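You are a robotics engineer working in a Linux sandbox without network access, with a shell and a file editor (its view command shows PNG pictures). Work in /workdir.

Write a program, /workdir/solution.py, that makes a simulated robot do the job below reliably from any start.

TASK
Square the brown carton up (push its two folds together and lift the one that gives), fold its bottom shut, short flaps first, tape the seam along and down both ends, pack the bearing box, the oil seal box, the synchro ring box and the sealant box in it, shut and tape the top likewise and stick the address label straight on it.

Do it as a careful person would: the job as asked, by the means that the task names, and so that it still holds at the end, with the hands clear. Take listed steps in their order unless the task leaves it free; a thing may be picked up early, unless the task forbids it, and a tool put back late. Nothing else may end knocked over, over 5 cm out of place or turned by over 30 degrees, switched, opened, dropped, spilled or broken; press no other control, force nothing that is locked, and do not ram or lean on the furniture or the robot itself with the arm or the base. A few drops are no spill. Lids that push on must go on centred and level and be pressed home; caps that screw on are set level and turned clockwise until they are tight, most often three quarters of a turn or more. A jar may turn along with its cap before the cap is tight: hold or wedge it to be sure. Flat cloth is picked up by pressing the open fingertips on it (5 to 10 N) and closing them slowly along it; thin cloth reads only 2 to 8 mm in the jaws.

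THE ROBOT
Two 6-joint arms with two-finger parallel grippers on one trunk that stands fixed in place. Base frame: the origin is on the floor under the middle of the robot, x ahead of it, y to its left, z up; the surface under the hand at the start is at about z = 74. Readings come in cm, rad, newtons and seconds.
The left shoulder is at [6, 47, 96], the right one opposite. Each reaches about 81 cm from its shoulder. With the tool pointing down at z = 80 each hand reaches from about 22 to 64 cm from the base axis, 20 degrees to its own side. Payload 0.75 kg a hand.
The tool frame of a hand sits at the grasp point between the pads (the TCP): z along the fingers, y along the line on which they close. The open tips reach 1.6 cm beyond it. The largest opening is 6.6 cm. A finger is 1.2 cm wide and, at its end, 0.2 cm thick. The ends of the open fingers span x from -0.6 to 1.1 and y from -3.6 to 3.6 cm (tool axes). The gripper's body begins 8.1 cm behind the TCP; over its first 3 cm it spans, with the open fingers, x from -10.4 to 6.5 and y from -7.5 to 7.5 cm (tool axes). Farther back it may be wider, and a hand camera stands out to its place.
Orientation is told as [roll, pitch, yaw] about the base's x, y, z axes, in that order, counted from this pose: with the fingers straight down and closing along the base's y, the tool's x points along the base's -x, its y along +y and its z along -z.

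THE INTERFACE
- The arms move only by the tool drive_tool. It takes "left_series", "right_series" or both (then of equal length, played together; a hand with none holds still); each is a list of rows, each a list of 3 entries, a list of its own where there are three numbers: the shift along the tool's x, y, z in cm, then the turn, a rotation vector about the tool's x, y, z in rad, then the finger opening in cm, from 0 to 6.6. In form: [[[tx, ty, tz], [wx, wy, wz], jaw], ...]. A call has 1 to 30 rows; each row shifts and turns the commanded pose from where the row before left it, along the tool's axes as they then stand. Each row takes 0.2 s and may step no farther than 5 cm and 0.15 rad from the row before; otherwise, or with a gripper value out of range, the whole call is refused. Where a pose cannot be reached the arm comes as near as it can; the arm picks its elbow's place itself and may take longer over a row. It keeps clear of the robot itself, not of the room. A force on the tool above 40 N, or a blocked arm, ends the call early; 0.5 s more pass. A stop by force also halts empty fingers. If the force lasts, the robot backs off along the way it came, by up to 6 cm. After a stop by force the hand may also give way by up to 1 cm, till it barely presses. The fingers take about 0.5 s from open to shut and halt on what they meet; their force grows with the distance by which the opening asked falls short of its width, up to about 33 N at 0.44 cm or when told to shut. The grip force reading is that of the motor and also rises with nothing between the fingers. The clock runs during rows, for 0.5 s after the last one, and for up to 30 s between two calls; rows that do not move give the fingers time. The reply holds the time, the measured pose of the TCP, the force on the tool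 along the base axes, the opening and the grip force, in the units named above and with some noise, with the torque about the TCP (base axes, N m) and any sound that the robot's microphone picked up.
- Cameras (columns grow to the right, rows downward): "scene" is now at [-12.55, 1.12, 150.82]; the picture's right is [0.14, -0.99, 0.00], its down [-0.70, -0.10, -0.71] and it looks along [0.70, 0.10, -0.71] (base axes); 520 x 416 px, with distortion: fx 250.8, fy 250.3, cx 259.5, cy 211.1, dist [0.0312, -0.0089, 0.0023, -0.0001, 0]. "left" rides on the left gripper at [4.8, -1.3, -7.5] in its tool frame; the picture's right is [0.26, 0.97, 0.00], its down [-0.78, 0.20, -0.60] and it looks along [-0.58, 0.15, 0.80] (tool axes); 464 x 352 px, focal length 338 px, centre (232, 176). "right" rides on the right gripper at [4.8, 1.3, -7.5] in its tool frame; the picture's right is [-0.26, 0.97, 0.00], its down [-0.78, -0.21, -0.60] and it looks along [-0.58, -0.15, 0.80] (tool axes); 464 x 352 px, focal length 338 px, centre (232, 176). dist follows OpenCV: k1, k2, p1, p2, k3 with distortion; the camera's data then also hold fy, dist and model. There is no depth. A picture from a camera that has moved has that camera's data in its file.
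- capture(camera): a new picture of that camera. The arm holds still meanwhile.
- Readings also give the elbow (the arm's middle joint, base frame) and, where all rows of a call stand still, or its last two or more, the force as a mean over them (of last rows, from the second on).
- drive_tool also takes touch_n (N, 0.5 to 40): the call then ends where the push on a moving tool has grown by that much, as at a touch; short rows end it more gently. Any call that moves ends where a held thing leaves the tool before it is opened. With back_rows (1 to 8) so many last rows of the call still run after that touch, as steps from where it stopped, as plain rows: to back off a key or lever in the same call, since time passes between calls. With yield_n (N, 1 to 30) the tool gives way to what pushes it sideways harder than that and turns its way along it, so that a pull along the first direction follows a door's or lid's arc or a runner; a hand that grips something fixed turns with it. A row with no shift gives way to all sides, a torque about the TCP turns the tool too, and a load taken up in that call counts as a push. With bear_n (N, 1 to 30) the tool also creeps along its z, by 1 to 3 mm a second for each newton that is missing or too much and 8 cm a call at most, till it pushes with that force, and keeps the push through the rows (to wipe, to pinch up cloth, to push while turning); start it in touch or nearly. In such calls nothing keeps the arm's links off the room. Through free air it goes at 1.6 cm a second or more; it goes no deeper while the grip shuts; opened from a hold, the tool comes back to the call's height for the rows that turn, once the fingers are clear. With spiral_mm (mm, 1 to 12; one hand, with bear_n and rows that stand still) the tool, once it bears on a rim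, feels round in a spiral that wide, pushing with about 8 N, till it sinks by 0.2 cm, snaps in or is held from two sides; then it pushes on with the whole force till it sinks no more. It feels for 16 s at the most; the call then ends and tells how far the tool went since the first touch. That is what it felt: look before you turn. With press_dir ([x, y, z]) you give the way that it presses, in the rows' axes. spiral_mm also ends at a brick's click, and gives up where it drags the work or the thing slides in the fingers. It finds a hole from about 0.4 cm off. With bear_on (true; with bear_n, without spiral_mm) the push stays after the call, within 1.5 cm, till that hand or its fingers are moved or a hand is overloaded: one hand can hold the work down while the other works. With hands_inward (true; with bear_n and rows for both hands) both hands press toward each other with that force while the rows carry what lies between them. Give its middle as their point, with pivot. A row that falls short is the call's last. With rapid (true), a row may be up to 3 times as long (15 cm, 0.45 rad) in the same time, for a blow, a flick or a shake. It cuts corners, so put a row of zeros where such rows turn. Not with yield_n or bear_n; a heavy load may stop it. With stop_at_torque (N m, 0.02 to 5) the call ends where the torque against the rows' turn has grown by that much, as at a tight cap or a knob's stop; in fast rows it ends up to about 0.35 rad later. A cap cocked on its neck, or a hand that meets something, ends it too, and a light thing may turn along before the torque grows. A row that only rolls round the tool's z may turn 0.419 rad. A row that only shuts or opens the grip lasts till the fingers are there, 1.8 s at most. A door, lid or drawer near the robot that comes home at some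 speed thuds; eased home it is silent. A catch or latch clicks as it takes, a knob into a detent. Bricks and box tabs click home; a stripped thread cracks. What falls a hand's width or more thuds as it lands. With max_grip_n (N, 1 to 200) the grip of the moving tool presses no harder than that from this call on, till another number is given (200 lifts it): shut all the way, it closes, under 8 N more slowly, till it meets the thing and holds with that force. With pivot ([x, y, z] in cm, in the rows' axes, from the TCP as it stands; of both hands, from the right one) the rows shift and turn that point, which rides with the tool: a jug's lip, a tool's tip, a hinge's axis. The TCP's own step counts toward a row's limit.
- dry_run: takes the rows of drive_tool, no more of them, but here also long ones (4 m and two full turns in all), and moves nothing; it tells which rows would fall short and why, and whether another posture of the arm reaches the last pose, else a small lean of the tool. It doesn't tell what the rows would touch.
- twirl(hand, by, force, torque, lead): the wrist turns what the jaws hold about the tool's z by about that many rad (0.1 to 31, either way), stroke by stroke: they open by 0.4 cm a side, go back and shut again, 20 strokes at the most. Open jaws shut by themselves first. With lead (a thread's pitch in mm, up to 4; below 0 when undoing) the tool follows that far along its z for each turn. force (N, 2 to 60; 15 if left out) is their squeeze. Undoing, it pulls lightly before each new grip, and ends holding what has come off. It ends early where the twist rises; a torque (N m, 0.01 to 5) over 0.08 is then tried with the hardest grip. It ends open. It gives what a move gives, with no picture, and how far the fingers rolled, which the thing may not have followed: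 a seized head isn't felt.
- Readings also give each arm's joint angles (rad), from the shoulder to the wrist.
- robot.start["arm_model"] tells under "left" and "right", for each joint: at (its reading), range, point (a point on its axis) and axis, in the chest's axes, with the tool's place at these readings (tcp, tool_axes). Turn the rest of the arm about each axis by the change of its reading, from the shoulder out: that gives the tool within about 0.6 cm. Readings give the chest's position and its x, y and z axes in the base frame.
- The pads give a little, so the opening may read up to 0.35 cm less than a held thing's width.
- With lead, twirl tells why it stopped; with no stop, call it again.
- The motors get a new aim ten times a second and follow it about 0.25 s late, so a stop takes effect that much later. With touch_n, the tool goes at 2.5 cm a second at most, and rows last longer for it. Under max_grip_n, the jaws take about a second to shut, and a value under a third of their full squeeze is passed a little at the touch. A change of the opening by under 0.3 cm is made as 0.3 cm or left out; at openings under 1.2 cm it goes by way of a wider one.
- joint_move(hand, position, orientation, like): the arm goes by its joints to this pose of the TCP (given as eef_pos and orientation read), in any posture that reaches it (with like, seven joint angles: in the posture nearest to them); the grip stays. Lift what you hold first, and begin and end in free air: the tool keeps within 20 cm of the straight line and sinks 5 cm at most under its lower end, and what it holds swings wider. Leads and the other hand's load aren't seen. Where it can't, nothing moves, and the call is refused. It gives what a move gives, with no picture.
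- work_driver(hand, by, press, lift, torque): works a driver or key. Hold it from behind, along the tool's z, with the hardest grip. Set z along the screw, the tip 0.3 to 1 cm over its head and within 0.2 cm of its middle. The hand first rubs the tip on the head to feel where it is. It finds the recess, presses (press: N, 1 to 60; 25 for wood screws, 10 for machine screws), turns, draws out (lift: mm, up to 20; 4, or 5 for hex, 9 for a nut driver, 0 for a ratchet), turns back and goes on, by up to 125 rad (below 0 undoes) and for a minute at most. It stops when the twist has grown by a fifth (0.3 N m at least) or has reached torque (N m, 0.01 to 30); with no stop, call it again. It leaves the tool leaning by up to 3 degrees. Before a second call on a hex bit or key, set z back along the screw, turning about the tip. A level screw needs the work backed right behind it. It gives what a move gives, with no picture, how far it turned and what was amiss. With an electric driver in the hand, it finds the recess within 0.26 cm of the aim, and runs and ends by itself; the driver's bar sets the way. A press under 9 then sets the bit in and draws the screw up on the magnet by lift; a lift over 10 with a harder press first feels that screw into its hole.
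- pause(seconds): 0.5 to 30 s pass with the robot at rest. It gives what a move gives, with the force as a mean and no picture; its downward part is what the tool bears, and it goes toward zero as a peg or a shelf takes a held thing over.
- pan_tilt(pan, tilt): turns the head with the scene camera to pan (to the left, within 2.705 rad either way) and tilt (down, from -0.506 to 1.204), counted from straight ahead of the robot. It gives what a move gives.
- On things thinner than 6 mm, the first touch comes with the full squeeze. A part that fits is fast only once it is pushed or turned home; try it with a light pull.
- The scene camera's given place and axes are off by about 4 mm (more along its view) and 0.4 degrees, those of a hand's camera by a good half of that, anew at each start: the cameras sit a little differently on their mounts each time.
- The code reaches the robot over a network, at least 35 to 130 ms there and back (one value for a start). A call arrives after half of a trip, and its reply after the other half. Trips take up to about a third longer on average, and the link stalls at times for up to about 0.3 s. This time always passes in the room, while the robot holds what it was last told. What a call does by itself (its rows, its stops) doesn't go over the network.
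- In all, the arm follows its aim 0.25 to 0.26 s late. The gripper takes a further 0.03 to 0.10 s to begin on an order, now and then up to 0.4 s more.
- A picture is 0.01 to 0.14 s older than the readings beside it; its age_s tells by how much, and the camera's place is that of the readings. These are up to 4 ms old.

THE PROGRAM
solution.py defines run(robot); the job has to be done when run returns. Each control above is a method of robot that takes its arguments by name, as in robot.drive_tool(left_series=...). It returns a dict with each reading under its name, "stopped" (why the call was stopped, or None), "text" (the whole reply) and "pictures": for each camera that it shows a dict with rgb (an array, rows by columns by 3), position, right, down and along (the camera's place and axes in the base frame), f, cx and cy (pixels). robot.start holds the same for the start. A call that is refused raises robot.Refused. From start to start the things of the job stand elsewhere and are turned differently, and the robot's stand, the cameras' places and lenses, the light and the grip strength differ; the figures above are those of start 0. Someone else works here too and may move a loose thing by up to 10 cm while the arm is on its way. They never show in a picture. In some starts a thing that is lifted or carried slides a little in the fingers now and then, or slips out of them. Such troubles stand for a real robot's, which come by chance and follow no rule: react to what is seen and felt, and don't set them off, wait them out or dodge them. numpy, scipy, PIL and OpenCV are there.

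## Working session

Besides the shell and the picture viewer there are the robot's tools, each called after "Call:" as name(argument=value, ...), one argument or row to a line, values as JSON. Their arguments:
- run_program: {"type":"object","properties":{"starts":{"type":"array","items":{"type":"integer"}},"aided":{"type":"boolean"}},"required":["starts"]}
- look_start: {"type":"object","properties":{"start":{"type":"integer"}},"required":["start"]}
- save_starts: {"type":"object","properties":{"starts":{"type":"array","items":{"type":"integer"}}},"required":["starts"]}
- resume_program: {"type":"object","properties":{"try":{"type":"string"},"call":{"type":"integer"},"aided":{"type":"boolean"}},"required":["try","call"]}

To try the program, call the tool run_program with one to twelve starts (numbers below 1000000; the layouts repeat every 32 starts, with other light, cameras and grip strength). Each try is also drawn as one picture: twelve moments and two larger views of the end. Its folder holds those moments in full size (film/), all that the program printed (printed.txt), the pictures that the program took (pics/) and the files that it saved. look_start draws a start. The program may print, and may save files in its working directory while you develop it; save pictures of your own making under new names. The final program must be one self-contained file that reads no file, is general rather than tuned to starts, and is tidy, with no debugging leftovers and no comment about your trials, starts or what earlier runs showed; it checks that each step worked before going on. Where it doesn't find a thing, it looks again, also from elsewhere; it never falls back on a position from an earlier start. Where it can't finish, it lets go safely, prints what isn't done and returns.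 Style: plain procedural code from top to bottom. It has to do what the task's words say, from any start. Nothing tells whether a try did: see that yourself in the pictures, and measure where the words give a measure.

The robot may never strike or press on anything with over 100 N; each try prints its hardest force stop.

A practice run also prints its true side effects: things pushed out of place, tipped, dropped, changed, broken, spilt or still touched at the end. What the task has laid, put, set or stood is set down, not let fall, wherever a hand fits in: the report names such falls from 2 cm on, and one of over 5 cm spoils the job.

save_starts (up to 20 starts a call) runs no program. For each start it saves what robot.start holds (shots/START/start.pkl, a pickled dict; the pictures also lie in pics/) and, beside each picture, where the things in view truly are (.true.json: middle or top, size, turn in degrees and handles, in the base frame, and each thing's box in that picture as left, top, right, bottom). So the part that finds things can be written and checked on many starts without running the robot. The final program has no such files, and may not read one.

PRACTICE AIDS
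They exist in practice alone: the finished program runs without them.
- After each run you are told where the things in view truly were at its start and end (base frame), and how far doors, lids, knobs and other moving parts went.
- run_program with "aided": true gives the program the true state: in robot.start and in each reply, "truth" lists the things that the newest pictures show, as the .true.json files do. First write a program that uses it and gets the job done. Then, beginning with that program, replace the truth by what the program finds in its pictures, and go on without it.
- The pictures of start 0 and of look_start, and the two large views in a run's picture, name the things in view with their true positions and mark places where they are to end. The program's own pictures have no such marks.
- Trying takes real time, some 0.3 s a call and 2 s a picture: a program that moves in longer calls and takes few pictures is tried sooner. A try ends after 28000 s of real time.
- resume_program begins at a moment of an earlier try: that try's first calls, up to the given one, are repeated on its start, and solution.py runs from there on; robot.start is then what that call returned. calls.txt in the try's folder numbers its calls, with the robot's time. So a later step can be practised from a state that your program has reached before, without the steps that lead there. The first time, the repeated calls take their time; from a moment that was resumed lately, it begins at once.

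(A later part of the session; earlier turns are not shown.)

```bash
cd /workdir && wc -l src/*.py && cat src/a_core.py
```

```text
   424 src/a_core.py
   368 src/b_see.py
   207 src/b_things.py
   246 src/c_open.py
   349 src/d_flaps.py
   299 src/e_tape.py
   183 src/f_pack.py
   154 src/g_label.py
    67 src/h_job.py
   119 src/z_dbg.py
  2416 total
"""Erect, tape, pack, close and label a carton with a two-armed robot. Lengths in cm, angles in rad."""
import cv2
import numpy as np
from scipy import optimize
from scipy.spatial.transform import Rotation

TABLE = 74.0
UP = np.array([0.0, 0.0, 1.0])
HANDS = ('left', 'right')
SIDE = {'left': 1, 'right': -1}

# The arms
SHOULDER = {'left': np.array([6.0, 47.0, 96.0]), 'right': np.array([6.0, -47.0, 96.0])}
UPPER_ARM, FOREARM, WRIST_TO_TCP, ELBOW_KINK = 30.59, 30.0, 20.0, 0.196
TCP_TO_TIP = 1.6
OPEN = 6.6
POINTING_DOWN = np.diag([-1.0, 1.0, -1.0])
# Balls that cover a hand, in tool axes: x, y, z, radius
HAND_BALLS = np.array([[0, s * y, z, r] for s in (-1, 1) for y, z, r in
                       ((0.3, 0.6, 1.0), (3.3, 0.6, 1.0), (1.5, -2, 1.6), (4.0, -2, 1.6), (2, -5.5, 2.3),
                        (4.8, -5.5, 2.3), (2, -10.3, 3.0), (5.4, -10.3, 3.0))]
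                      + [[-8, 0, -11, 3.0], [-4.5, 0, -13.5, 3.0], [4.8, 0, -9, 2.2], [0, 0, -15, 3.8], [0, 0, -20, 3.8]])
# Edges of the left arm's foot on the robot's base, as x, y of both ends
BASE_TOP, BASE_COLOUR = 83.3, np.array([1.0, 1.0, 1.04])
ARM_FOOT = np.array([[2.5, 37.25, 9.5, 37.25], [10.75, 37.55, 15.35, 42.15], [1.5, 37.8, -2.1, 41.4],
                     [3.7, 41.25, 8.3, 41.25], [9.2, 41.5, 12.2, 44.5], [3.1, 41.8, 0.9, 44.0]])

# The carton, measured between its creases
LENGTH, WIDTH, HEIGHT, FLAP, CARD = 22.0, 15.0, 10.1, 7.5, 0.35

state = {}


class Failed(Exception):
    """A step can't be done; the message says which."""


class Again(Failed):
    """A step has not worked, but may when it is begun anew."""


def need(condition, trouble):
    if not condition:
        raise Again(trouble)


# ---------------------------------------------------------------- geometry

def vec(*values):
    return np.array(values, float)


def unit(v):
    return np.asarray(v, float) / np.linalg.norm(v)


def level(v):
    return np.asarray(v, float) * (1, 1, 0)


def heading(angle):
    return vec(np.cos(angle), np.sin(angle), 0)


def bearing(v):
    return np.arctan2(v[1], v[0])


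def wrap(angle, period=2 * np.pi):
    return (angle + period / 2) % period - period / 2


def turn(axis, angle):
    return Rotation.from_rotvec(unit(axis) * angle).as_matrix()


def rotvec(R):
    return Rotation.from_matrix(R).as_rotvec()


def frame(z, y):
    z = unit(z)
    y = unit(y - z * (y @ z))
    return np.stack([np.cross(y, z), y, z], 1)


def tilted(toward, tilt, roll=0.0):
    """Tool axes with the fingers tilted from straight down toward a level direction, closing level at roll 0."""
    return frame(-UP * np.cos(tilt) + toward * np.sin(tilt), np.cross(UP, toward)) @ turn(UP, roll)


def tip_at(point, R, *jaw):
    """The pose that has the middle of the fingertips at a point."""
    return (np.asarray(point, float) - TCP_TO_TIP * R[:, 2], R) + jaw


# ---------------------------------------------------------------- kinematics

def joints_for(hand, p, R, flip=False):
    """Waist, shoulder, elbow and three wrist angles for a pose."""
    wrist = p - WRIST_TO_TCP * R[:, 2] - SHOULDER[hand]
    bend = np.arccos(np.clip((wrist @ wrist - UPPER_ARM ** 2 - FOREARM ** 2) / (2 * UPPER_ARM * FOREARM), -1, 1))
    lean = (np.arctan2(np.hypot(*wrist[:2]), wrist[2])
            - np.arctan2(FOREARM * np.sin(bend), UPPER_ARM + FOREARM * np.cos(bend)))
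    M = (turn(UP, bearing(wrist)) @ turn((0, 1, 0), lean + bend)).T @ R
    twist, pitch, roll = np.arctan2(M[1, 2], M[0, 2]), np.arccos(np.clip(M[2, 2], -1, 1)), np.arctan2(M[2, 1], -M[2, 0])
    if flip:
        twist, pitch, roll = wrap(twist + np.pi), -pitch, wrap(roll + np.pi)
    return vec(bearing(wrist), lean - ELBOW_KINK, bend + ELBOW_KINK, twist, pitch, roll)


def slack(hand, p, R, flip=False):
    """How far a pose is inside the joint ranges; below 0 it is out of reach."""
    q = joints_for(hand, p, R, flip)
    return min(1.2 - q[1], q[2] - 0.55, 3.05 - q[2], 3.05 - abs(q[3]), 2.15 - q[4], q[4] + 1.8, 3.05 - abs(q[5]))


def comfort(hand, poses, flip=False):
    """How far a series of poses keeps from the joints' limits, and from making a joint jump."""
    q = np.array([joints_for(hand, *pose[:2], flip) for pose in poses])
    return min(min(slack(hand, *pose[:2], flip) for pose in poses), 0.3 * (1.3 - np.abs(np.diff(q, axis=0)).max()))


def arm_at(hand, q):
    """TCP, tool axes and the forearm's direction for rows of joint angles."""
    q = np.atleast_2d(q)
    upper = Rotation.from_euler('ZY', np.stack([q[:, 0], q[:, 1] + ELBOW_KINK], 1)).as_matrix()
    fore = Rotation.from_euler('ZY', np.stack([q[:, 0], q[:, 1] + q[:, 2]], 1)).as_matrix()
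    R = fore @ Rotation.from_euler('ZYZ', q[:, 3:]).as_matrix()
    p = SHOULDER[hand] + UPPER_ARM * upper[:, :, 2] + FOREARM * fore[:, :, 2] + WRIST_TO_TCP * R[:, :, 2]
    return p, R, fore[:, :, 2]


def arm_balls(hand, q):
    """Centres (rows by balls by 3) and radii of balls that cover the hand and forearm."""
    p, R, fore = arm_at(hand, q)
    centres = p[:, None] + np.einsum('nij,kj->nki', R, HAND_BALLS[:, :3])
    forearm = centres[:, -1:] - fore[:, None] * vec(6, 12, 18, 24, 30)[:, None]
    return np.concatenate([centres, forearm], 1), np.r_[HAND_BALLS[:, 3], [3.6] * 5]


def plan_distance(points, *names):
    """How far points are from the nearest of some obstacles, seen from above."""
    return np.min([np.linalg.norm(np.maximum(np.abs(level(points - middle) @ axes) - np.asarray(size) / 2, 0), axis=-1)
                   for middle, axes, size in map(state['obstacles'].get, names)], 0)


def clearance(hand, q, names=None):
    """For rows of joint angles, the least distance to the other arm, and to all obstacles or the named ones."""
    centres, radii = arm_balls(hand, q)
    nearest = np.full(len(centres), 99.0)
    for middle, axes, size in map(state['obstacles'].get, names or state['obstacles']):
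        outside = np.abs((centres - middle) @ axes) - np.asarray(size) / 2
        distance = np.linalg.norm(np.maximum(outside, 0), axis=2) + np.minimum(outside.max(2), 0)
        nearest = np.minimum(nearest, (distance - radii).min(1))
    others, other_radii = arm_balls(other(hand), joints(other(hand)))
    between = np.linalg.norm(centres[:, :, None] - others[0], axis=3) - radii[:, None] - other_radii
    return np.minimum(nearest, between.min((1, 2)))


# ---------------------------------------------------------------- readings

def other(hand):
    return 'left' if hand == 'right' else 'right'


def measured(hand):
    reply = state['reply']
    return (np.array(reply[hand + '_eef_pos'], float),
            Rotation.from_euler('xyz', reply[hand + '_orientation']).as_matrix() @ POINTING_DOWN)


def tip(hand):
    p, R = measured(hand)
    return p + TCP_TO_TIP * R[:, 2]


def gap(hand):
    return state['reply'][hand + '_finger_gap']


def joints(hand):
    q = state['reply'][hand + '_joint angles']
    sign = -SIDE[hand]
    return vec(sign * q[0], q[1], q[3], sign * q[4], q[5], sign * q[6])


# ---------------------------------------------------------------- motion
# For each hand, 'goal' is the pose wanted, 'trim' the shift and turn added to it against sag and
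# friction, 'sag' the part of that which it needs in free air, and 'aim' the pose that the robot was last told.

def begin(robot):
    state.update(robot=robot, reply=robot.start, goal={}, aim={}, trim={}, sag={}, heard='', jaw={h: OPEN for h in HANDS})
    state.update({'camera error': np.zeros(6), 'white balance': 1.0, 'slide error': 0.0, 'fallen': set(), 'packed': {}})
    state['obstacles'] = {'table': (vec(60, 0, TABLE - 10), np.eye(3), (200, 300, 20)),
                          'robot base': (vec(-2.2, 0, 73.3), np.eye(3), (40, 120, 20)),
                          'leaflet and wall': (vec(92, 0, 90), np.eye(3), (40, 300, 32))}
    for hand in HANDS:
        restart(hand, measured(hand))


def restart(hand, pose):
    state['goal'][hand] = state['aim'][hand] = pose
    state['trim'][hand] = np.zeros(6)
    state['sag'][hand] = 0.0


def drive(paths, **options):
    """Play rows of (position, axes, opening) for one hand or both; returns why the robot stopped, if it did."""
    for first in range(0, max(map(len, paths.values())), 30):
        series = {}
        for hand, path in paths.items():
            rows = []
            for p1, R1, jaw in path[first:first + 30]:
                p, R = state['aim'][hand]
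                rows.append([(R.T @ (p1 - p)).tolist(), rotvec(R.T @ R1).tolist(), float(jaw)])
                state['aim'][hand] = (p1, R1)
            series[hand + '_series'] = rows
        reply = state['reply'] = state['robot'].drive_tool(**series, **options)
        state['heard'] += ''.join(line for line in reply['text'].splitlines() if line.startswith('heard'))
        if reply['stopped'] or 'out of reach' in reply['text']:
            for hand in paths:
                restart(hand, measured(hand))
            if reply['stopped']:
                keep_pressing([hand for hand in HANDS if hand not in paths])
            return reply['stopped'] or 'out of reach'
    return None


def keep_pressing(hands):
    """A stop lets both arms go slack; give a hand that had no part in it its push back."""
    for hand in hands:
        (p, R), (p_now, R_now) = state['aim'][hand], measured(hand)
        step = [(R_now.T @ (p - state['sag'][hand] * UP - p_now) / 4).tolist(), [0.0] * 3, float(state['jaw'][hand])]
        state['aim'][hand] = (p, R_now)
        state['reply'] = state['robot'].drive_tool(**{hand + '_series': [step] * 4})
        if state['reply']['stopped']:
            for either in HANDS:
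                restart(either, measured(either))


def move(speed=12.0, spin=0.6, **arguments):
    """Straight moves: left= and right= take a pose (position, axes[, opening]) or a list of them."""
    routes = {h: arguments.pop(h) for h in HANDS if h in arguments}
    routes = {h: [route] if isinstance(route, tuple) else route for h, route in routes.items()}
    last = {h: state['aim'][h] for h in routes}
    paths = {h: [] for h in routes}
    for i in range(max(map(len, routes.values()))):
        steps = {}
        for hand, route in routes.items():
            p, R, *jaw = route[min(i, len(route) - 1)]
            state['goal'][hand], trim = (p, R), state['trim'][hand]
            state['jaw'][hand] = jaw[0] if jaw else state['jaw'][hand]
            R = Rotation.from_rotvec(trim[3:]).as_matrix() @ R
            steps[hand] = (p + trim[:3] - last[hand][0], rotvec(last[hand][1].T @ R))
        seconds = max(max(np.linalg.norm(d) / speed, np.linalg.norm(w) / spin) for d, w in steps.values())
        count = max(1, int(np.ceil(seconds / 0.2)))
        for hand, (d, w) in steps.items():
            p, R = last[hand][:2]
            paths[hand] += [(p + d * k / count, R @ Rotation.from_rotvec(w * k / count).as_matrix(), state['jaw'][hand])
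                            for k in range(1, count + 1)]
            last[hand] = paths[hand][-1]
    return drive(paths, **arguments)


def correct(hand, pressing=(), gain=0.8):
    """Add what the hand misses its goal by to its trim, except along the directions in which it presses."""
    (p, R), (p_now, R_now) = state['goal'][hand], measured(hand)
    miss = p - p_now
    for direction in pressing:
        miss = miss - direction * (miss @ direction)
    limit = np.repeat([6.5, 0.15], 3)
    state['trim'][hand] = np.clip(state['trim'][hand] + gain * np.r_[miss, rotvec(R @ R_now.T)], -limit, limit)
    if not pressing:
        state['sag'][hand] = np.clip(state['trim'][hand][2], 0, 1.3)


def steer(hand, poses, speed=8.0, pressing=()):
    """Go through the poses one call at a time, correcting after each. Joint friction alone can stop a call, so
    a stopped one is tried once more."""
    for pose in poses:
        trim = state['trim'][hand]
        if move(speed, **{hand: pose}):
            state['trim'][hand] = trim
            if move(speed / 2, **{hand: pose}):
                return
        correct(hand, pressing)


def stand_firm(hand):
    """Let a hand that presses on something push back against what moves it aside."""
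    if np.linalg.norm(level(measured(hand)[0] - state['goal'][hand][0])) > 0.25:
        correct(hand, [UP], 1.0)
        move(5, **{hand: state['goal'][hand]})


def press_down(hand, depth=4.2):
    """Aim a hand that rests on something so far below where it is, or less far where that is too much.
    Where it then stands becomes its goal."""
    goal, trim = state['goal'][hand], state['trim'][hand].copy()
    for _ in range(5):
        trim[2] = measured(hand)[0][2] - depth - goal[0][2]
        state['trim'][hand] = trim.copy()
        if move(4, **{hand: goal}):
            depth *= 0.85
        elif measured(hand)[0][2] - state['aim'][hand][0][2] > depth - 0.4:
            break
    aside = level(measured(hand)[0] - state['goal'][hand][0])
    state['goal'][hand] = shifted(hand, aside)
    state['trim'][hand][:3] -= aside


def bear_down(hand, pose):
    """Keep the push that the hand exerts, and add to it till the hand is down at the pose; tells whether it is nearly."""
    state['trim'][hand][:3] = state['aim'][hand][0] - pose[0]
    for _ in range(3):
        if move(5, **{hand: pose}) or measured(hand)[0][2] < pose[0][2] + 0.15:
            break
        correct(hand, gain=1.0)
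    return measured(hand)[0][2] < pose[0][2] + 0.6


def shifted(hand, by, *jaw):
    p, R = state['goal'][hand]
    return (p + by, R) + jaw


def withdraw(hand, *shifts):
    """Take a hand away through shifts from where it is; where the arm can't go straight, by its joints."""
    p, R = state['goal'][hand]
    if move(8, **{hand: [(p + shift, R) for shift in shifts]}):
        for shift in shifts:
            if (p + shift)[2] > measured(hand)[0][2] + 1:
                joint_move(hand, raised(hand, joints_for(hand, p + shift, R, joints(hand)[4] < 0), 0))


def set_jaw(hand, opening, **options):
    state['jaw'][hand] = opening
    return drive({hand: [state['aim'][hand] + (opening,)] * 4}, **options)


def joint_move(hand, q):
    """Go to joint angles along a straight line in joint space, in halves where the robot refuses the whole."""
    p, R, _ = arm_at(hand, q)
    sign = -SIDE[hand]
    like = [float(a) for a in (sign * q[0], q[1], 0.0, q[2], sign * q[3], q[4], sign * q[5])]
    try:
        state['reply'] = state['robot'].joint_move(
            hand=hand, position=p[0].tolist(), like=like,
            orientation=Rotation.from_matrix(R[0] @ POINTING_DOWN).as_euler('xyz').tolist())
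    except state['robot'].Refused as refusal:
        if np.abs(q - joints(hand)).max() < 0.4:
            raise Again('the %s arm has no way on: %s' % (hand, refusal))
        joint_move(hand, (q + joints(hand)) / 2)
        joint_move(hand, q)
        return
    restart(hand, measured(hand) if state['reply']['stopped'] else (p[0], R[0]))
    if state['reply']['stopped']:
        keep_pressing([other(hand)])


def raised(hand, q, lift):
    """Joint angles with the tool higher up, and drawn toward the shoulder as far as that takes."""
    p, R, _ = arm_at(hand, q)
    wrist = p[0] - WRIST_TO_TCP * R[0][:, 2] + lift * UP - SHOULDER[hand]
    wrist[:2] *= min(1.0, np.sqrt(max(57.0 ** 2 - wrist[2] ** 2, 400)) / np.hypot(*wrist[:2]))
    lifted = joints_for(hand, SHOULDER[hand] + wrist + WRIST_TO_TCP * R[0][:, 2], R[0], q[4] < 0)
    if np.abs(lifted[3:] - q[3:]).max() > 1.2 or lifted[4] > 2.1 or np.abs(lifted[3:]).max() > 3.05:
        lifted[3:] = q[3:]
    return lifted


def travel(hand, pose, flip=False):
    """Go from free air to a pose in free air, lifting the way as far as it takes to pass clear of everything."""
    if slack(hand, *pose[:2], flip) < -0.1:
        raise Failed('the %s arm does not reach %s' % (hand, np.round(pose[0])))
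    start, end = joints(hand), joints_for(hand, *pose[:2], flip)
    along = np.linspace(0, 1, 24)[:, None]
    at_start, at_end = clearance(hand, start)[0], clearance(hand, end)[0]
    best = None
    for first, second in sorted(((a, b) for a in range(0, 36, 7) for b in range(0, 36, 7)), key=sum):
        stops = [start] + [raised(hand, q, lift) for q, lift in ((start, first), (end, second)) if lift] + [end]
        q = np.concatenate([a + (b - a) * along for a, b in zip(stops, stops[1:])])
        wanted = np.minimum(4.0, np.minimum(at_start - 0.5 + 6 * np.abs(q - start).max(1),
                                            at_end - 0.5 + 6 * np.abs(q - end).max(1)))
        spare = (clearance(hand, q) - wanted).min()
        if best is None or spare > best[0]:
            best = (spare, stops)
        if spare >= 0:
            break
    for q in best[1][1:]:
        joint_move(hand, q)
    if len(pose) > 2 and pose[2] != state['jaw'][hand]:
        set_jaw(hand, pose[2])


def park(hand):
    """Put a hand up at its own side, out of the way and out of the scene camera's view of the work."""
    place = vec(30, 50 * SIDE[hand], 108)
    if np.linalg.norm(measured(hand)[0] - place) > 5:
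        travel(hand, (place, tilted(heading(0), 0.5)))


def viewing(hand, eye, target):
    """The most comfortable pose that has a hand's camera at one point, looking at another."""
    place, along = vec(4.8, -1.3 * SIDE[hand], -7.5), vec(-0.58, 0.15 * SIDE[hand], 0.8)
    mount = frame(along, vec(0, 1, 0))
    axes = [frame(target - eye, vec(0.6, 0.8, 0)) @ turn(UP, spin) @ mount.T for spin in np.arange(0, 6.2, 0.3)]
    return max(((eye - R @ place, R) for R in axes),
               key=lambda pose: min(slack(hand, *pose), 0.05 * clearance(hand, joints_for(hand, *pose))[0]))


def feel_table(hand, pose, heights=(3.0, 1.5)):
    """Lower a hand to a pose that rests on the table; returns how much higher it reads there than expected."""
    p, R = pose[:2]
    steer(hand, [(p + z * UP, R) for z in heights])
    sunk = []
    for z in np.arange(heights[-1] - 0.7, -3.0, -0.5):
        height = measured(hand)[0][2]
        stopped = move(5, **{hand: (p + z * UP, R)})
        sunk.append(height - measured(hand)[0][2])
        if stopped or sunk[-1] < 0.1 and (max(sunk) > 0.25 or len(sunk) > 2):
            break
    return measured(hand)[0][2] - p[2]
```

```bash
cd /workdir && cat src/d_flaps.py
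```

```text
# ---------------------------------------------------------------- standing the carton up and turning it over
# A standing carton is given by its middle and by f, the level direction of its length, away from the robot.
# state['folds'] has, for each upper flap, the range of angles in which it can stand after what was done to it.

SQUARE = (72, 108)
HOLDING = (-4, 1.1)
CLAMP_OVERLAP = 4.9
UNFOLDED = {name: (-9, 9) for name in FLAP_NAMES}


def pinch_flap(pose, approach, opening=5.0):
    """Come up to a flap's edge with the right hand and take hold of it."""
    p, R = pose
    travel('right', (p + approach, R, opening))
    confirm_carton()
    steer('right', [(p + 0.7 * approach, R), pose])
    set_jaw('right', 0)
    #D rep('pinch', 'right')


def lower_carton():
    """Let the carton, which hangs in the right hand about 1.5 cm over the table, down till it stands, and let go."""
    correct('right')
    p, R = state['goal']['right']
    feel_table('right', (p - 1.5 * UP, R), (0.8,))
    #D brief('down', 'right')
    set_jaw('right', 4.0)
    move(right=shifted('right', 7 * UP))


def standing_up(skew):
    """Poses that come up to the lying tube's upper bottom flap, so far askew, and stand the tube at the work place."""
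    A, u, angle = tube_pose()
    v, reach, place = np.cross(UP, u), HEIGHT / 2 + FLAP, free_place()
    axes = lambda share: tilted(v, 1.3 * (1 - share), -np.pi / 2) @ turn((0, 1, 0), skew)
    grip = (WIDTH * np.sin(angle) + 1.5 * CARD) * UP + WIDTH * np.cos(angle) * u - (2 * reach - 1.9) * v
    edge, turning = A + LENGTH / 2 * u + reach * v, place - vec(1, 7, 0)
    route = [(edge + grip - 6.5 * axes(0)[:, 2], axes(0))]
    for share in np.linspace(0, 1, 7):
        pivot = edge + share * (turning - (WIDTH / 2 + CARD) * v - edge) + 1.5 * min(1, 2 * share) * UP
        route.append((pivot + turn(-u, share * np.pi / 2) @ grip, axes(share)))
    p, R = route[-1]
    for share in np.linspace(0, 1, 7)[1:]:
        Q = turn(UP, min(1, 1.2 * share) * (WORK_YAW - np.pi / 2 - bearing(v)))
        route.append((turning + share ** 4 * (place - turning) + Q @ (p - turning), Q @ R))
    return route


def stand_up():
    """Take the square tube by its upper bottom flap and stand it on its top flaps at the work place."""
    park('left')
    see_carton(HANDS, walls=(60, 110))
    lying = state['carton']
    skew = max((0, -0.2, 0.2, -0.4, 0.4, -0.6), key=lambda skew: min(comfort('right', standing_up(skew)), 0.15) - 0.05 * abs(skew))
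    route = standing_up(skew)
    #D print('skew', skew, comfort('right', route).round(2))
    pinch_flap(route[1], route[0][0] - route[1][0])
    move(10, right=route[2:])
    lower_carton()
    expect_carton(attitude=STANDING, place=free_place(), yaw=WORK_YAW, walls=90)
    park('right')
    confirm_attitude(lying)
    state['folds'] = dict(UNFOLDED)
    see_carton(HANDS, walls=SQUARE)


def clamping(hand, middle, f, out, ahead, up, roll):
    """An open hand, level, with its fingertips so far out from a long wall of the standing carton."""
    toward = -SIDE[hand] * np.cross(UP, f)
    R = frame(toward, np.cross(UP, toward)) @ turn(UP, -SIDE[hand] * np.radians(roll)) @ turn((0, 1, 0), 0.07)
    return tip_at(middle + (1.3 + up) * UP + (ahead - 3.3) * f - (WIDTH / 2 + CARD + out) * toward, R, OPEN)


def tip_on_end():
    """Lift the carton between both hands and set it on its far end, with the open top toward the robot."""
    def both(speed, out, *place):
        trims = dict(state['trim'])
        for share in (1.0, 0.85, 0.7):
            if not move(speed, **{hand: clamping(hand, middle, f, max(out, share * out), *place) for hand in HANDS}):
                break
            state['trim'].update(trims)
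        for hand in HANDS:
            correct(hand, [np.cross(UP, f)], 0.7)
        #D brief(str((round(out, 1),) + place), *HANDS)

    see_carton(HANDS)
    (middle, f), standing = carton_pose(), state['carton']
    ahead = np.clip(49.5 - middle[0], 5, 10)
    apart = lambda: (tip('left') - tip('right')) @ np.cross(UP, f)
    for hand in HANDS:
        travel(hand, clamping(hand, middle, f, 4, 0, 6, 0))
    confirm_carton()
    both(10, 3, 0, 0, 0)
    both(10, 0.3, 0, 0, 0)
    state['trim']['left'][:3] += UP - 1.5 * f
    state['trim']['right'][:3] -= 0.7 * f
    both(5, -1.8, 0, 0, 0)
    clamp = np.clip((apart() - CLAMP_OVERLAP - WIDTH - 2 * CARD) / 2, -2.8, -1.6)
    for place in ((0, 0, 0), (0, 2.5, 0), (0, 5, 0), (0, 8, 0), (ahead / 2, 8, 45), *((ahead, up, 90) for up in (6, 2, -0.3, -1))):
        both(5, clamp, *place)
        if apart() < WIDTH - 1.5:
            break
    for hand in HANDS:
        state['trim'][hand] *= 0.5
    for speed, out, up in ((5, 0, 0.5), (8, 4, 2), (12, 4, 16)):
        both(speed, out, place[0], max(up, place[1]), place[2])
    expect_carton(attitude=ON_END, place=state['carton']['place'] + (ahead - 4) * f, lower=90, **dict.fromkeys(FLAP_NAMES, 0))
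    confirm_attitude(standing)
    see_carton(HANDS)


def rolling_upright(tilt, place):
    """Poses that come up to the right flap of the carton on its end, at a tilt, and roll it on to its bottom at a place."""
    middle, f = carton_pose()
    n, R = np.cross(UP, f), tilted(f, tilt)
    grip = middle - (HEIGHT / 2 + FLAP - 1.9) * f - (WIDTH + CARD) / 2 * n
    edge = level(middle) + (HEIGHT / 2 + CARD) * f + TABLE * UP
    route = [(grip - 6.5 * R[:, 2], R)]
    for share in np.linspace(0, 1, 7):
        Q = turn(UP, -share * bearing(f)) @ turn(n, share * np.pi / 2)
        pivot = edge + share * (place - (LENGTH / 2 + CARD) * heading(0) - edge) + 1.5 * min(1, 3 * share) * UP
        route.append((pivot + Q @ (grip - edge), Q @ R))
    return route


def set_upright():
    """Take the carton, which stands on its end, by its right flap and roll it on to its bottom."""
    room = lambda route: clearance('right', joints_for('right', *route[0]), ['robot base'])[0]
    see_carton(HANDS)
    on_end, place = state['carton'], np.maximum(free_place(packing=True), (0, -24, 0))
    route = max((rolling_upright(tilt, place) for tilt in (1.22, 1.1, 0.98)),
                key=lambda route: min(comfort('right', route), 0.05 * room(route), 0.06))
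    #D print('tilt %.2f comfort %.2f' % (np.arccos(-route[0][1][2, 2]), comfort('right', route)))
    pinch_flap(route[1], route[0][0] - route[1][0])
    move(10, right=route[2:])
    lower_carton()
    expect_carton(attitude=STANDING, place=place, yaw=0.0)
    confirm_attitude(on_end)
    state['folds'] = dict(UNFOLDED)
    see_carton(HANDS)


def slide_carton(place, yaw, straighten=False):
    """Take the open carton by its right flap and slide it to a place. Long flaps that lean out can be straightened
    meanwhile."""
    def holding(middle, f, degrees):
        R = turn(f, -np.radians(degrees)) @ tilted(f, 0.0)
        return middle - (WIDTH + CARD) / 2 * np.cross(UP, f) + HEIGHT / 2 * UP - (FLAP - 3.0) * R[:, 2], R

    (middle, f), start = carton_pose(), state['carton']['right']
    fold = max(0.0, -0.5 * start) if straighten else start
    p, R = holding(middle, f, start)
    pinch_flap((p, R), -8 * R[:, 2], OPEN)
    p, R = holding(level(place) + middle[2] * UP, heading(yaw - state['slide error']), fold)
    steer('right', [(p, R)] * 2, 6)
    expect_carton(place=place, yaw=yaw, right=0.0 if straighten else start)
    if straighten and state['carton']['left'] < -12:
        straighten_left_flap()
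    set_jaw('right', 5.0)
    move(right=shifted('right', -8 * R[:, 2]))
    see_flaps()
    state['slide error'] = np.clip(state['slide error'] + 0.6 * (state['carton']['yaw'] - yaw), -0.1, 0.1)


# ---------------------------------------------------------------- folding the flaps

def on_long_flap(hand, middle, f, degrees, press, along, lead=2.3, radius=FLAP, tilt=None):
    """Shut fingers lying over a long flap's edge (or, with no lead, on its face) at a fold angle. They lie the
    flatter, the more the flap leans out. Far out, the left ones lie askew for reach."""
    out, angle = SIDE[hand] * np.cross(UP, f), np.radians(degrees)
    tilt = tilt or np.interp(degrees, (-20, 0, 45, 90), (1.42, 1.25, 1.12, 1.04))
    R = tilted(-out, tilt) @ turn((1, 0, 0), -0.2 * (hand == 'left' and along > 0))
    edge = (middle + along * f + (WIDTH / 2 - radius * np.sin(angle) + CARD * np.cos(angle)) * out
            + (HEIGHT / 2 + radius * np.cos(angle) + CARD * np.sin(angle) - press) * UP)
    return tip_at(edge + lead * (R[:, 2] - 0.3 * R[:, 0]) - 0.6 * R[:, 0], R, 0.0)


def straighten_left_flap():
    """Push the left flap, which leans out, so far in that it springs back to upright."""
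    start, (middle, f) = state['carton']['left'], carton_pose()
    face = lambda degrees: on_long_flap('left', middle, f, degrees, 0, -2, 0, 5.0)
    p, R, _ = face(start)
    outside = (p + 3.5 * np.cross(UP, f), R, 0.0)
    travel('left', outside)
    steer('left', [outside] + [face(share * start) for share in (1, 0.4, -0.2, -0.7, -0.7)], 6)
    #D brief('straighten', *HANDS)
    state['trim']['left'][:2] = 0
    move(8, left=outside)
    expect_carton(left=-3)


def pin_left_wall(along, right_pose):
    """Bring the right hand to a pose, and press the left on the left flap's edge, with that flap leaning out a little.
    Returns the flap's angle."""
    start = state['carton']['left']
    lean = np.clip(start, -14, -4)
    pin = lambda degrees, press: on_long_flap('left', *carton_pose(), degrees, press, along)
    travel('left', pin(start, -4.5))
    travel('right', right_pose)
    confirm_carton()
    steer('left', [pin(start, -2.5), pin(start, -1.2)])
    state['trim']['left'][:3] += 0.3 * np.cross(UP, carton_pose()[1])
    steer('left', [pin(start, 0.8), pin(lean, 1.8), pin(lean, 1.8)], 5, [UP])
    return lean


def crease_short_flap(name):
    """Push a short flap far in, so that it springs back only part of the way. The left hand pins the left wall,
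    and the push begins near that wall, as it would shear the carton farther out."""
    middle, f = carton_pose()
    end, n = 1 if name == 'far' else -1, np.cross(UP, f)
    hinge = middle + end * (LENGTH / 2) * f + (HEIGHT / 2 - CARD) * UP

    def at(inward, up):
        tilt = np.interp(inward, (-2.6, 0), (0.65, 0.45)) if name == 'far' else np.interp(up, (-2, 3, 9, 12), (0.28, 0.42, 0.42, 0.2))
        aside = np.interp(up, (-0.5, 3.6), (0.5, 4.3))
        return tip_at(hinge - end * inward * f + aside * n + up * UP, tilted(end * f, tilt, end * np.pi / 2), 0.0)

    pin_left_wall(-6.5 * end, at(-2.6, 10.2))
    steer('right', [at(-2.6, 9.3), at(-2.6, 8.3)], 12)
    #D brief('out', *HANDS)
    for inward, up in ((-2.4, 6.6), (0, 6.2), (1.8, 5.2), (3.2, 3.9), (4.2, 2.5), (4.7, 1), (4.6, -0.7), (4.2, -2.2), (4.1, -2.6)):
        steer('right', [at(inward, up)])
        if tip('right')[2] > hinge[2] + up + 2.0:
            break
    #D brief('deep', *HANDS)
    deep = tip('right')[2] < hinge[2] - 0.5
    state['trim']['right'][2] = 0
    move(right=[shifted('right', (4 - up) * UP), at(5.5, 12)] if deep else shifted('right', (11 - up) * UP))
    move(left=shifted('left', 6.5 * UP))
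    state['folds'][name] = (48, 78) if deep else (-15, 36)
    need(deep, 'the %s short flap does not go in' % name)
    expect_carton(**{name: 60})


def tuck_short_flaps():
    """Hold both short flaps down with the open right hand while the left folds its long flap over them. Where the
    far finger has landed too near the hinge to push its flap down, it tries nearer to the edge."""
    middle, f = carton_pose()
    top = middle + HEIGHT / 2 * UP
    holding = lambda up, far: tip_at(top + far * f - 1.6 * np.cross(UP, f) + up * UP - 3.45 * R[:, 1], R, OPEN)
    for askew in np.arange(0.1, 0.41, 0.03):
        R = tilted(heading(bearing(f) + askew), 0.62, np.pi / 2)
        if 0 < joints_for('right', *holding(-1.5, 5.2)[:2])[5] < 3.0:
            break
    left = lambda degrees, press, along: on_long_flap('left', middle, f, degrees, press, along)
    reached = lambda degrees, along: slack('left', *left(degrees, 2, along)[:2]) > 0.02
    along = next((s for s in (6.5, 6.0, 5.5) if reached(50, s)), 5.0)
    lean = pin_left_wall(along, holding(12, 6.2))
    for far in (6.2, 5.2):
        state['trim']['right'][:] = 0
        steer('right', [holding(8, far), holding(5.5, far)])
        steer('right', [holding(3.3, far), holding(1.5, far - 0.7), holding(-0.3, far - 0.9)], 5)
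        held = bear_down('right', holding(-0.5, far - 0.9))
        #D brief('hold', *HANDS)
        if held:
            break
    angles = [a for a in np.linspace(lean, 50, 7)[1:] if a < 25 or reached(a, along)]
    move(5, left=[left(a, 2, along) for a in angles])
    #D brief('left %.0f at %.1f' % (angles[-1], along), *HANDS)
    move(8, right=holding(16, 5))
    along = next((s for s in np.arange(along, -4, -1.0) if reached(90, s)), -4.0)
    move(5, left=[left(a, 2, along) for a in np.linspace(angles[-1], 90, 6)])
    #D brief('down at %.1f' % along, *HANDS)
    move(8, left=[left(70, 0, along), left(55, -2, along), left(45, -5, along)])
    state['folds'].update(left=(-15, 57), far=(48, 90), near=(48, 90))
    expect_carton(left=42, far=87, near=84)


def close_long_flaps():
    """Fold the right long flap while the left hand steadies the carton by the other, just clear of its way. Then
    fold the left one, whose finger ends holding both."""
    start, ajar = state['carton']['right'], np.clip(state['carton']['left'], 30, 46)
    left = lambda degrees, press: on_long_flap('left', *carton_pose(), degrees, press, *HOLDING)
    edge = lambda degrees, press: on_long_flap('right', *carton_pose(), degrees, press, 4, np.interp(degrees, (0, 45), (2.0, 1.2)))
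    face = lambda degrees, press: on_long_flap('right', *carton_pose(), degrees, press, 4, 0, 5.6)
    travel('left', left(ajar, -4.5))
    travel('right', edge(start, -5))
    confirm_carton()
    steer('left', [left(ajar, -3), left(ajar, -2)])
    steer('right', [edge(start, -3), edge(start, -1.5)])
    state['folds'].update(left=(27, 90), right=(-30, 90))
    move(5, left=[left(ajar, 0), left(max(ajar + 2, 45), 0.5)], right=[edge(start, 0), edge(start + 4, 1.1)])
    #D brief('steady', *HANDS)
    for angles in np.linspace(start, 90, 7)[1:].reshape(3, 2):
        move(5, right=[edge(a, 1.5) for a in angles])
        correct('right', [UP], 0.6)
    #D brief('right', *HANDS)
    folded = tip('right')[2] < carton_pose()[0][2] + HEIGHT / 2 + 3.3
    need(not move(8, right=[edge(70, 0), edge(55, -2), edge(50, -4.5), face(47, -4.5)]), 'the right hand is caught')
    need(folded, 'the right long flap does not fold')
    correct('right')
    expect_carton(right=45, left=max(ajar + 4, 47))
    see_carton()
    move(5, right=[face(47, -2), face(47, 0.5), face(60, 1.2), face(75, 1.4), face(90, 1.4)])
    #D brief('face', *HANDS)
    steer('left', [left(ajar, -2.5), left(ajar, -2)])
    expect_carton(right=88, left=ajar)
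    see_carton()
    steer('left', [left(ajar, -1.2)])
    for places in (((ajar, 0.8), (52, 1.5)), ((62, 2), (74, 2.2)), ((82, 2.6), (90, 3.2))):
        move(5, left=[left(*place) for place in places])
        correct('left', [UP], 0.6)
    #D brief('both', *HANDS)
    move(8, right=face(90, -8))
    press_down('left')
    #D brief('held', 'left')
    expect_carton(left=88, right=88, far=90, near=90)


def see_flaps():
    """Look at the carton with both hands out of view. Short flaps that lie flat show that a long one holds them."""
    for hand in HANDS:
        park(hand)
    see_carton(HANDS, walls=SQUARE, **state['folds'])
    if min(state['carton']['far'], state['carton']['near']) > 72 and state['carton']['left'] < 25:
        see_carton(HANDS, left=(27, 57))


def bring_to_work_place(yaw=WORK_YAW):
    """While its right flap stands, slide the carton to the work place by it, and bend the long flaps upright."""
    for _ in range(2):
        carton = state['carton']
        off = carton['place'] - free_place()
        astray = np.linalg.norm(off) > 2.5 or off @ heading(0.6) > 1.2 or not -0.1 < carton['yaw'] - yaw < 0.13
        if carton['right'] < -8 or (astray or carton['left'] < -12) and carton['right'] < 25:
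            slide_carton(free_place(), yaw, straighten=True)


def fold_flaps():
    """Shut the upper flaps, the short ones first; the left hand stays on the long ones."""
    see_flaps()
    if state['carton']['left'] < 25:
        for name in ('far', 'near'):
            if state['carton'][name] < 40:
                bring_to_work_place()
                crease_short_flap(name)
                see_flaps()
        bring_to_work_place()
        tuck_short_flaps()
        see_flaps()
        need(state['carton']['left'] > 25, 'the short flaps do not stay under the long one')
    bring_to_work_place(2 * WORK_YAW)
    close_long_flaps()
    see_carton(right=(46, 90))
    need(state['carton']['right'] > 70, 'the long flaps do not stay shut')
    expect_carton(right=88)
```

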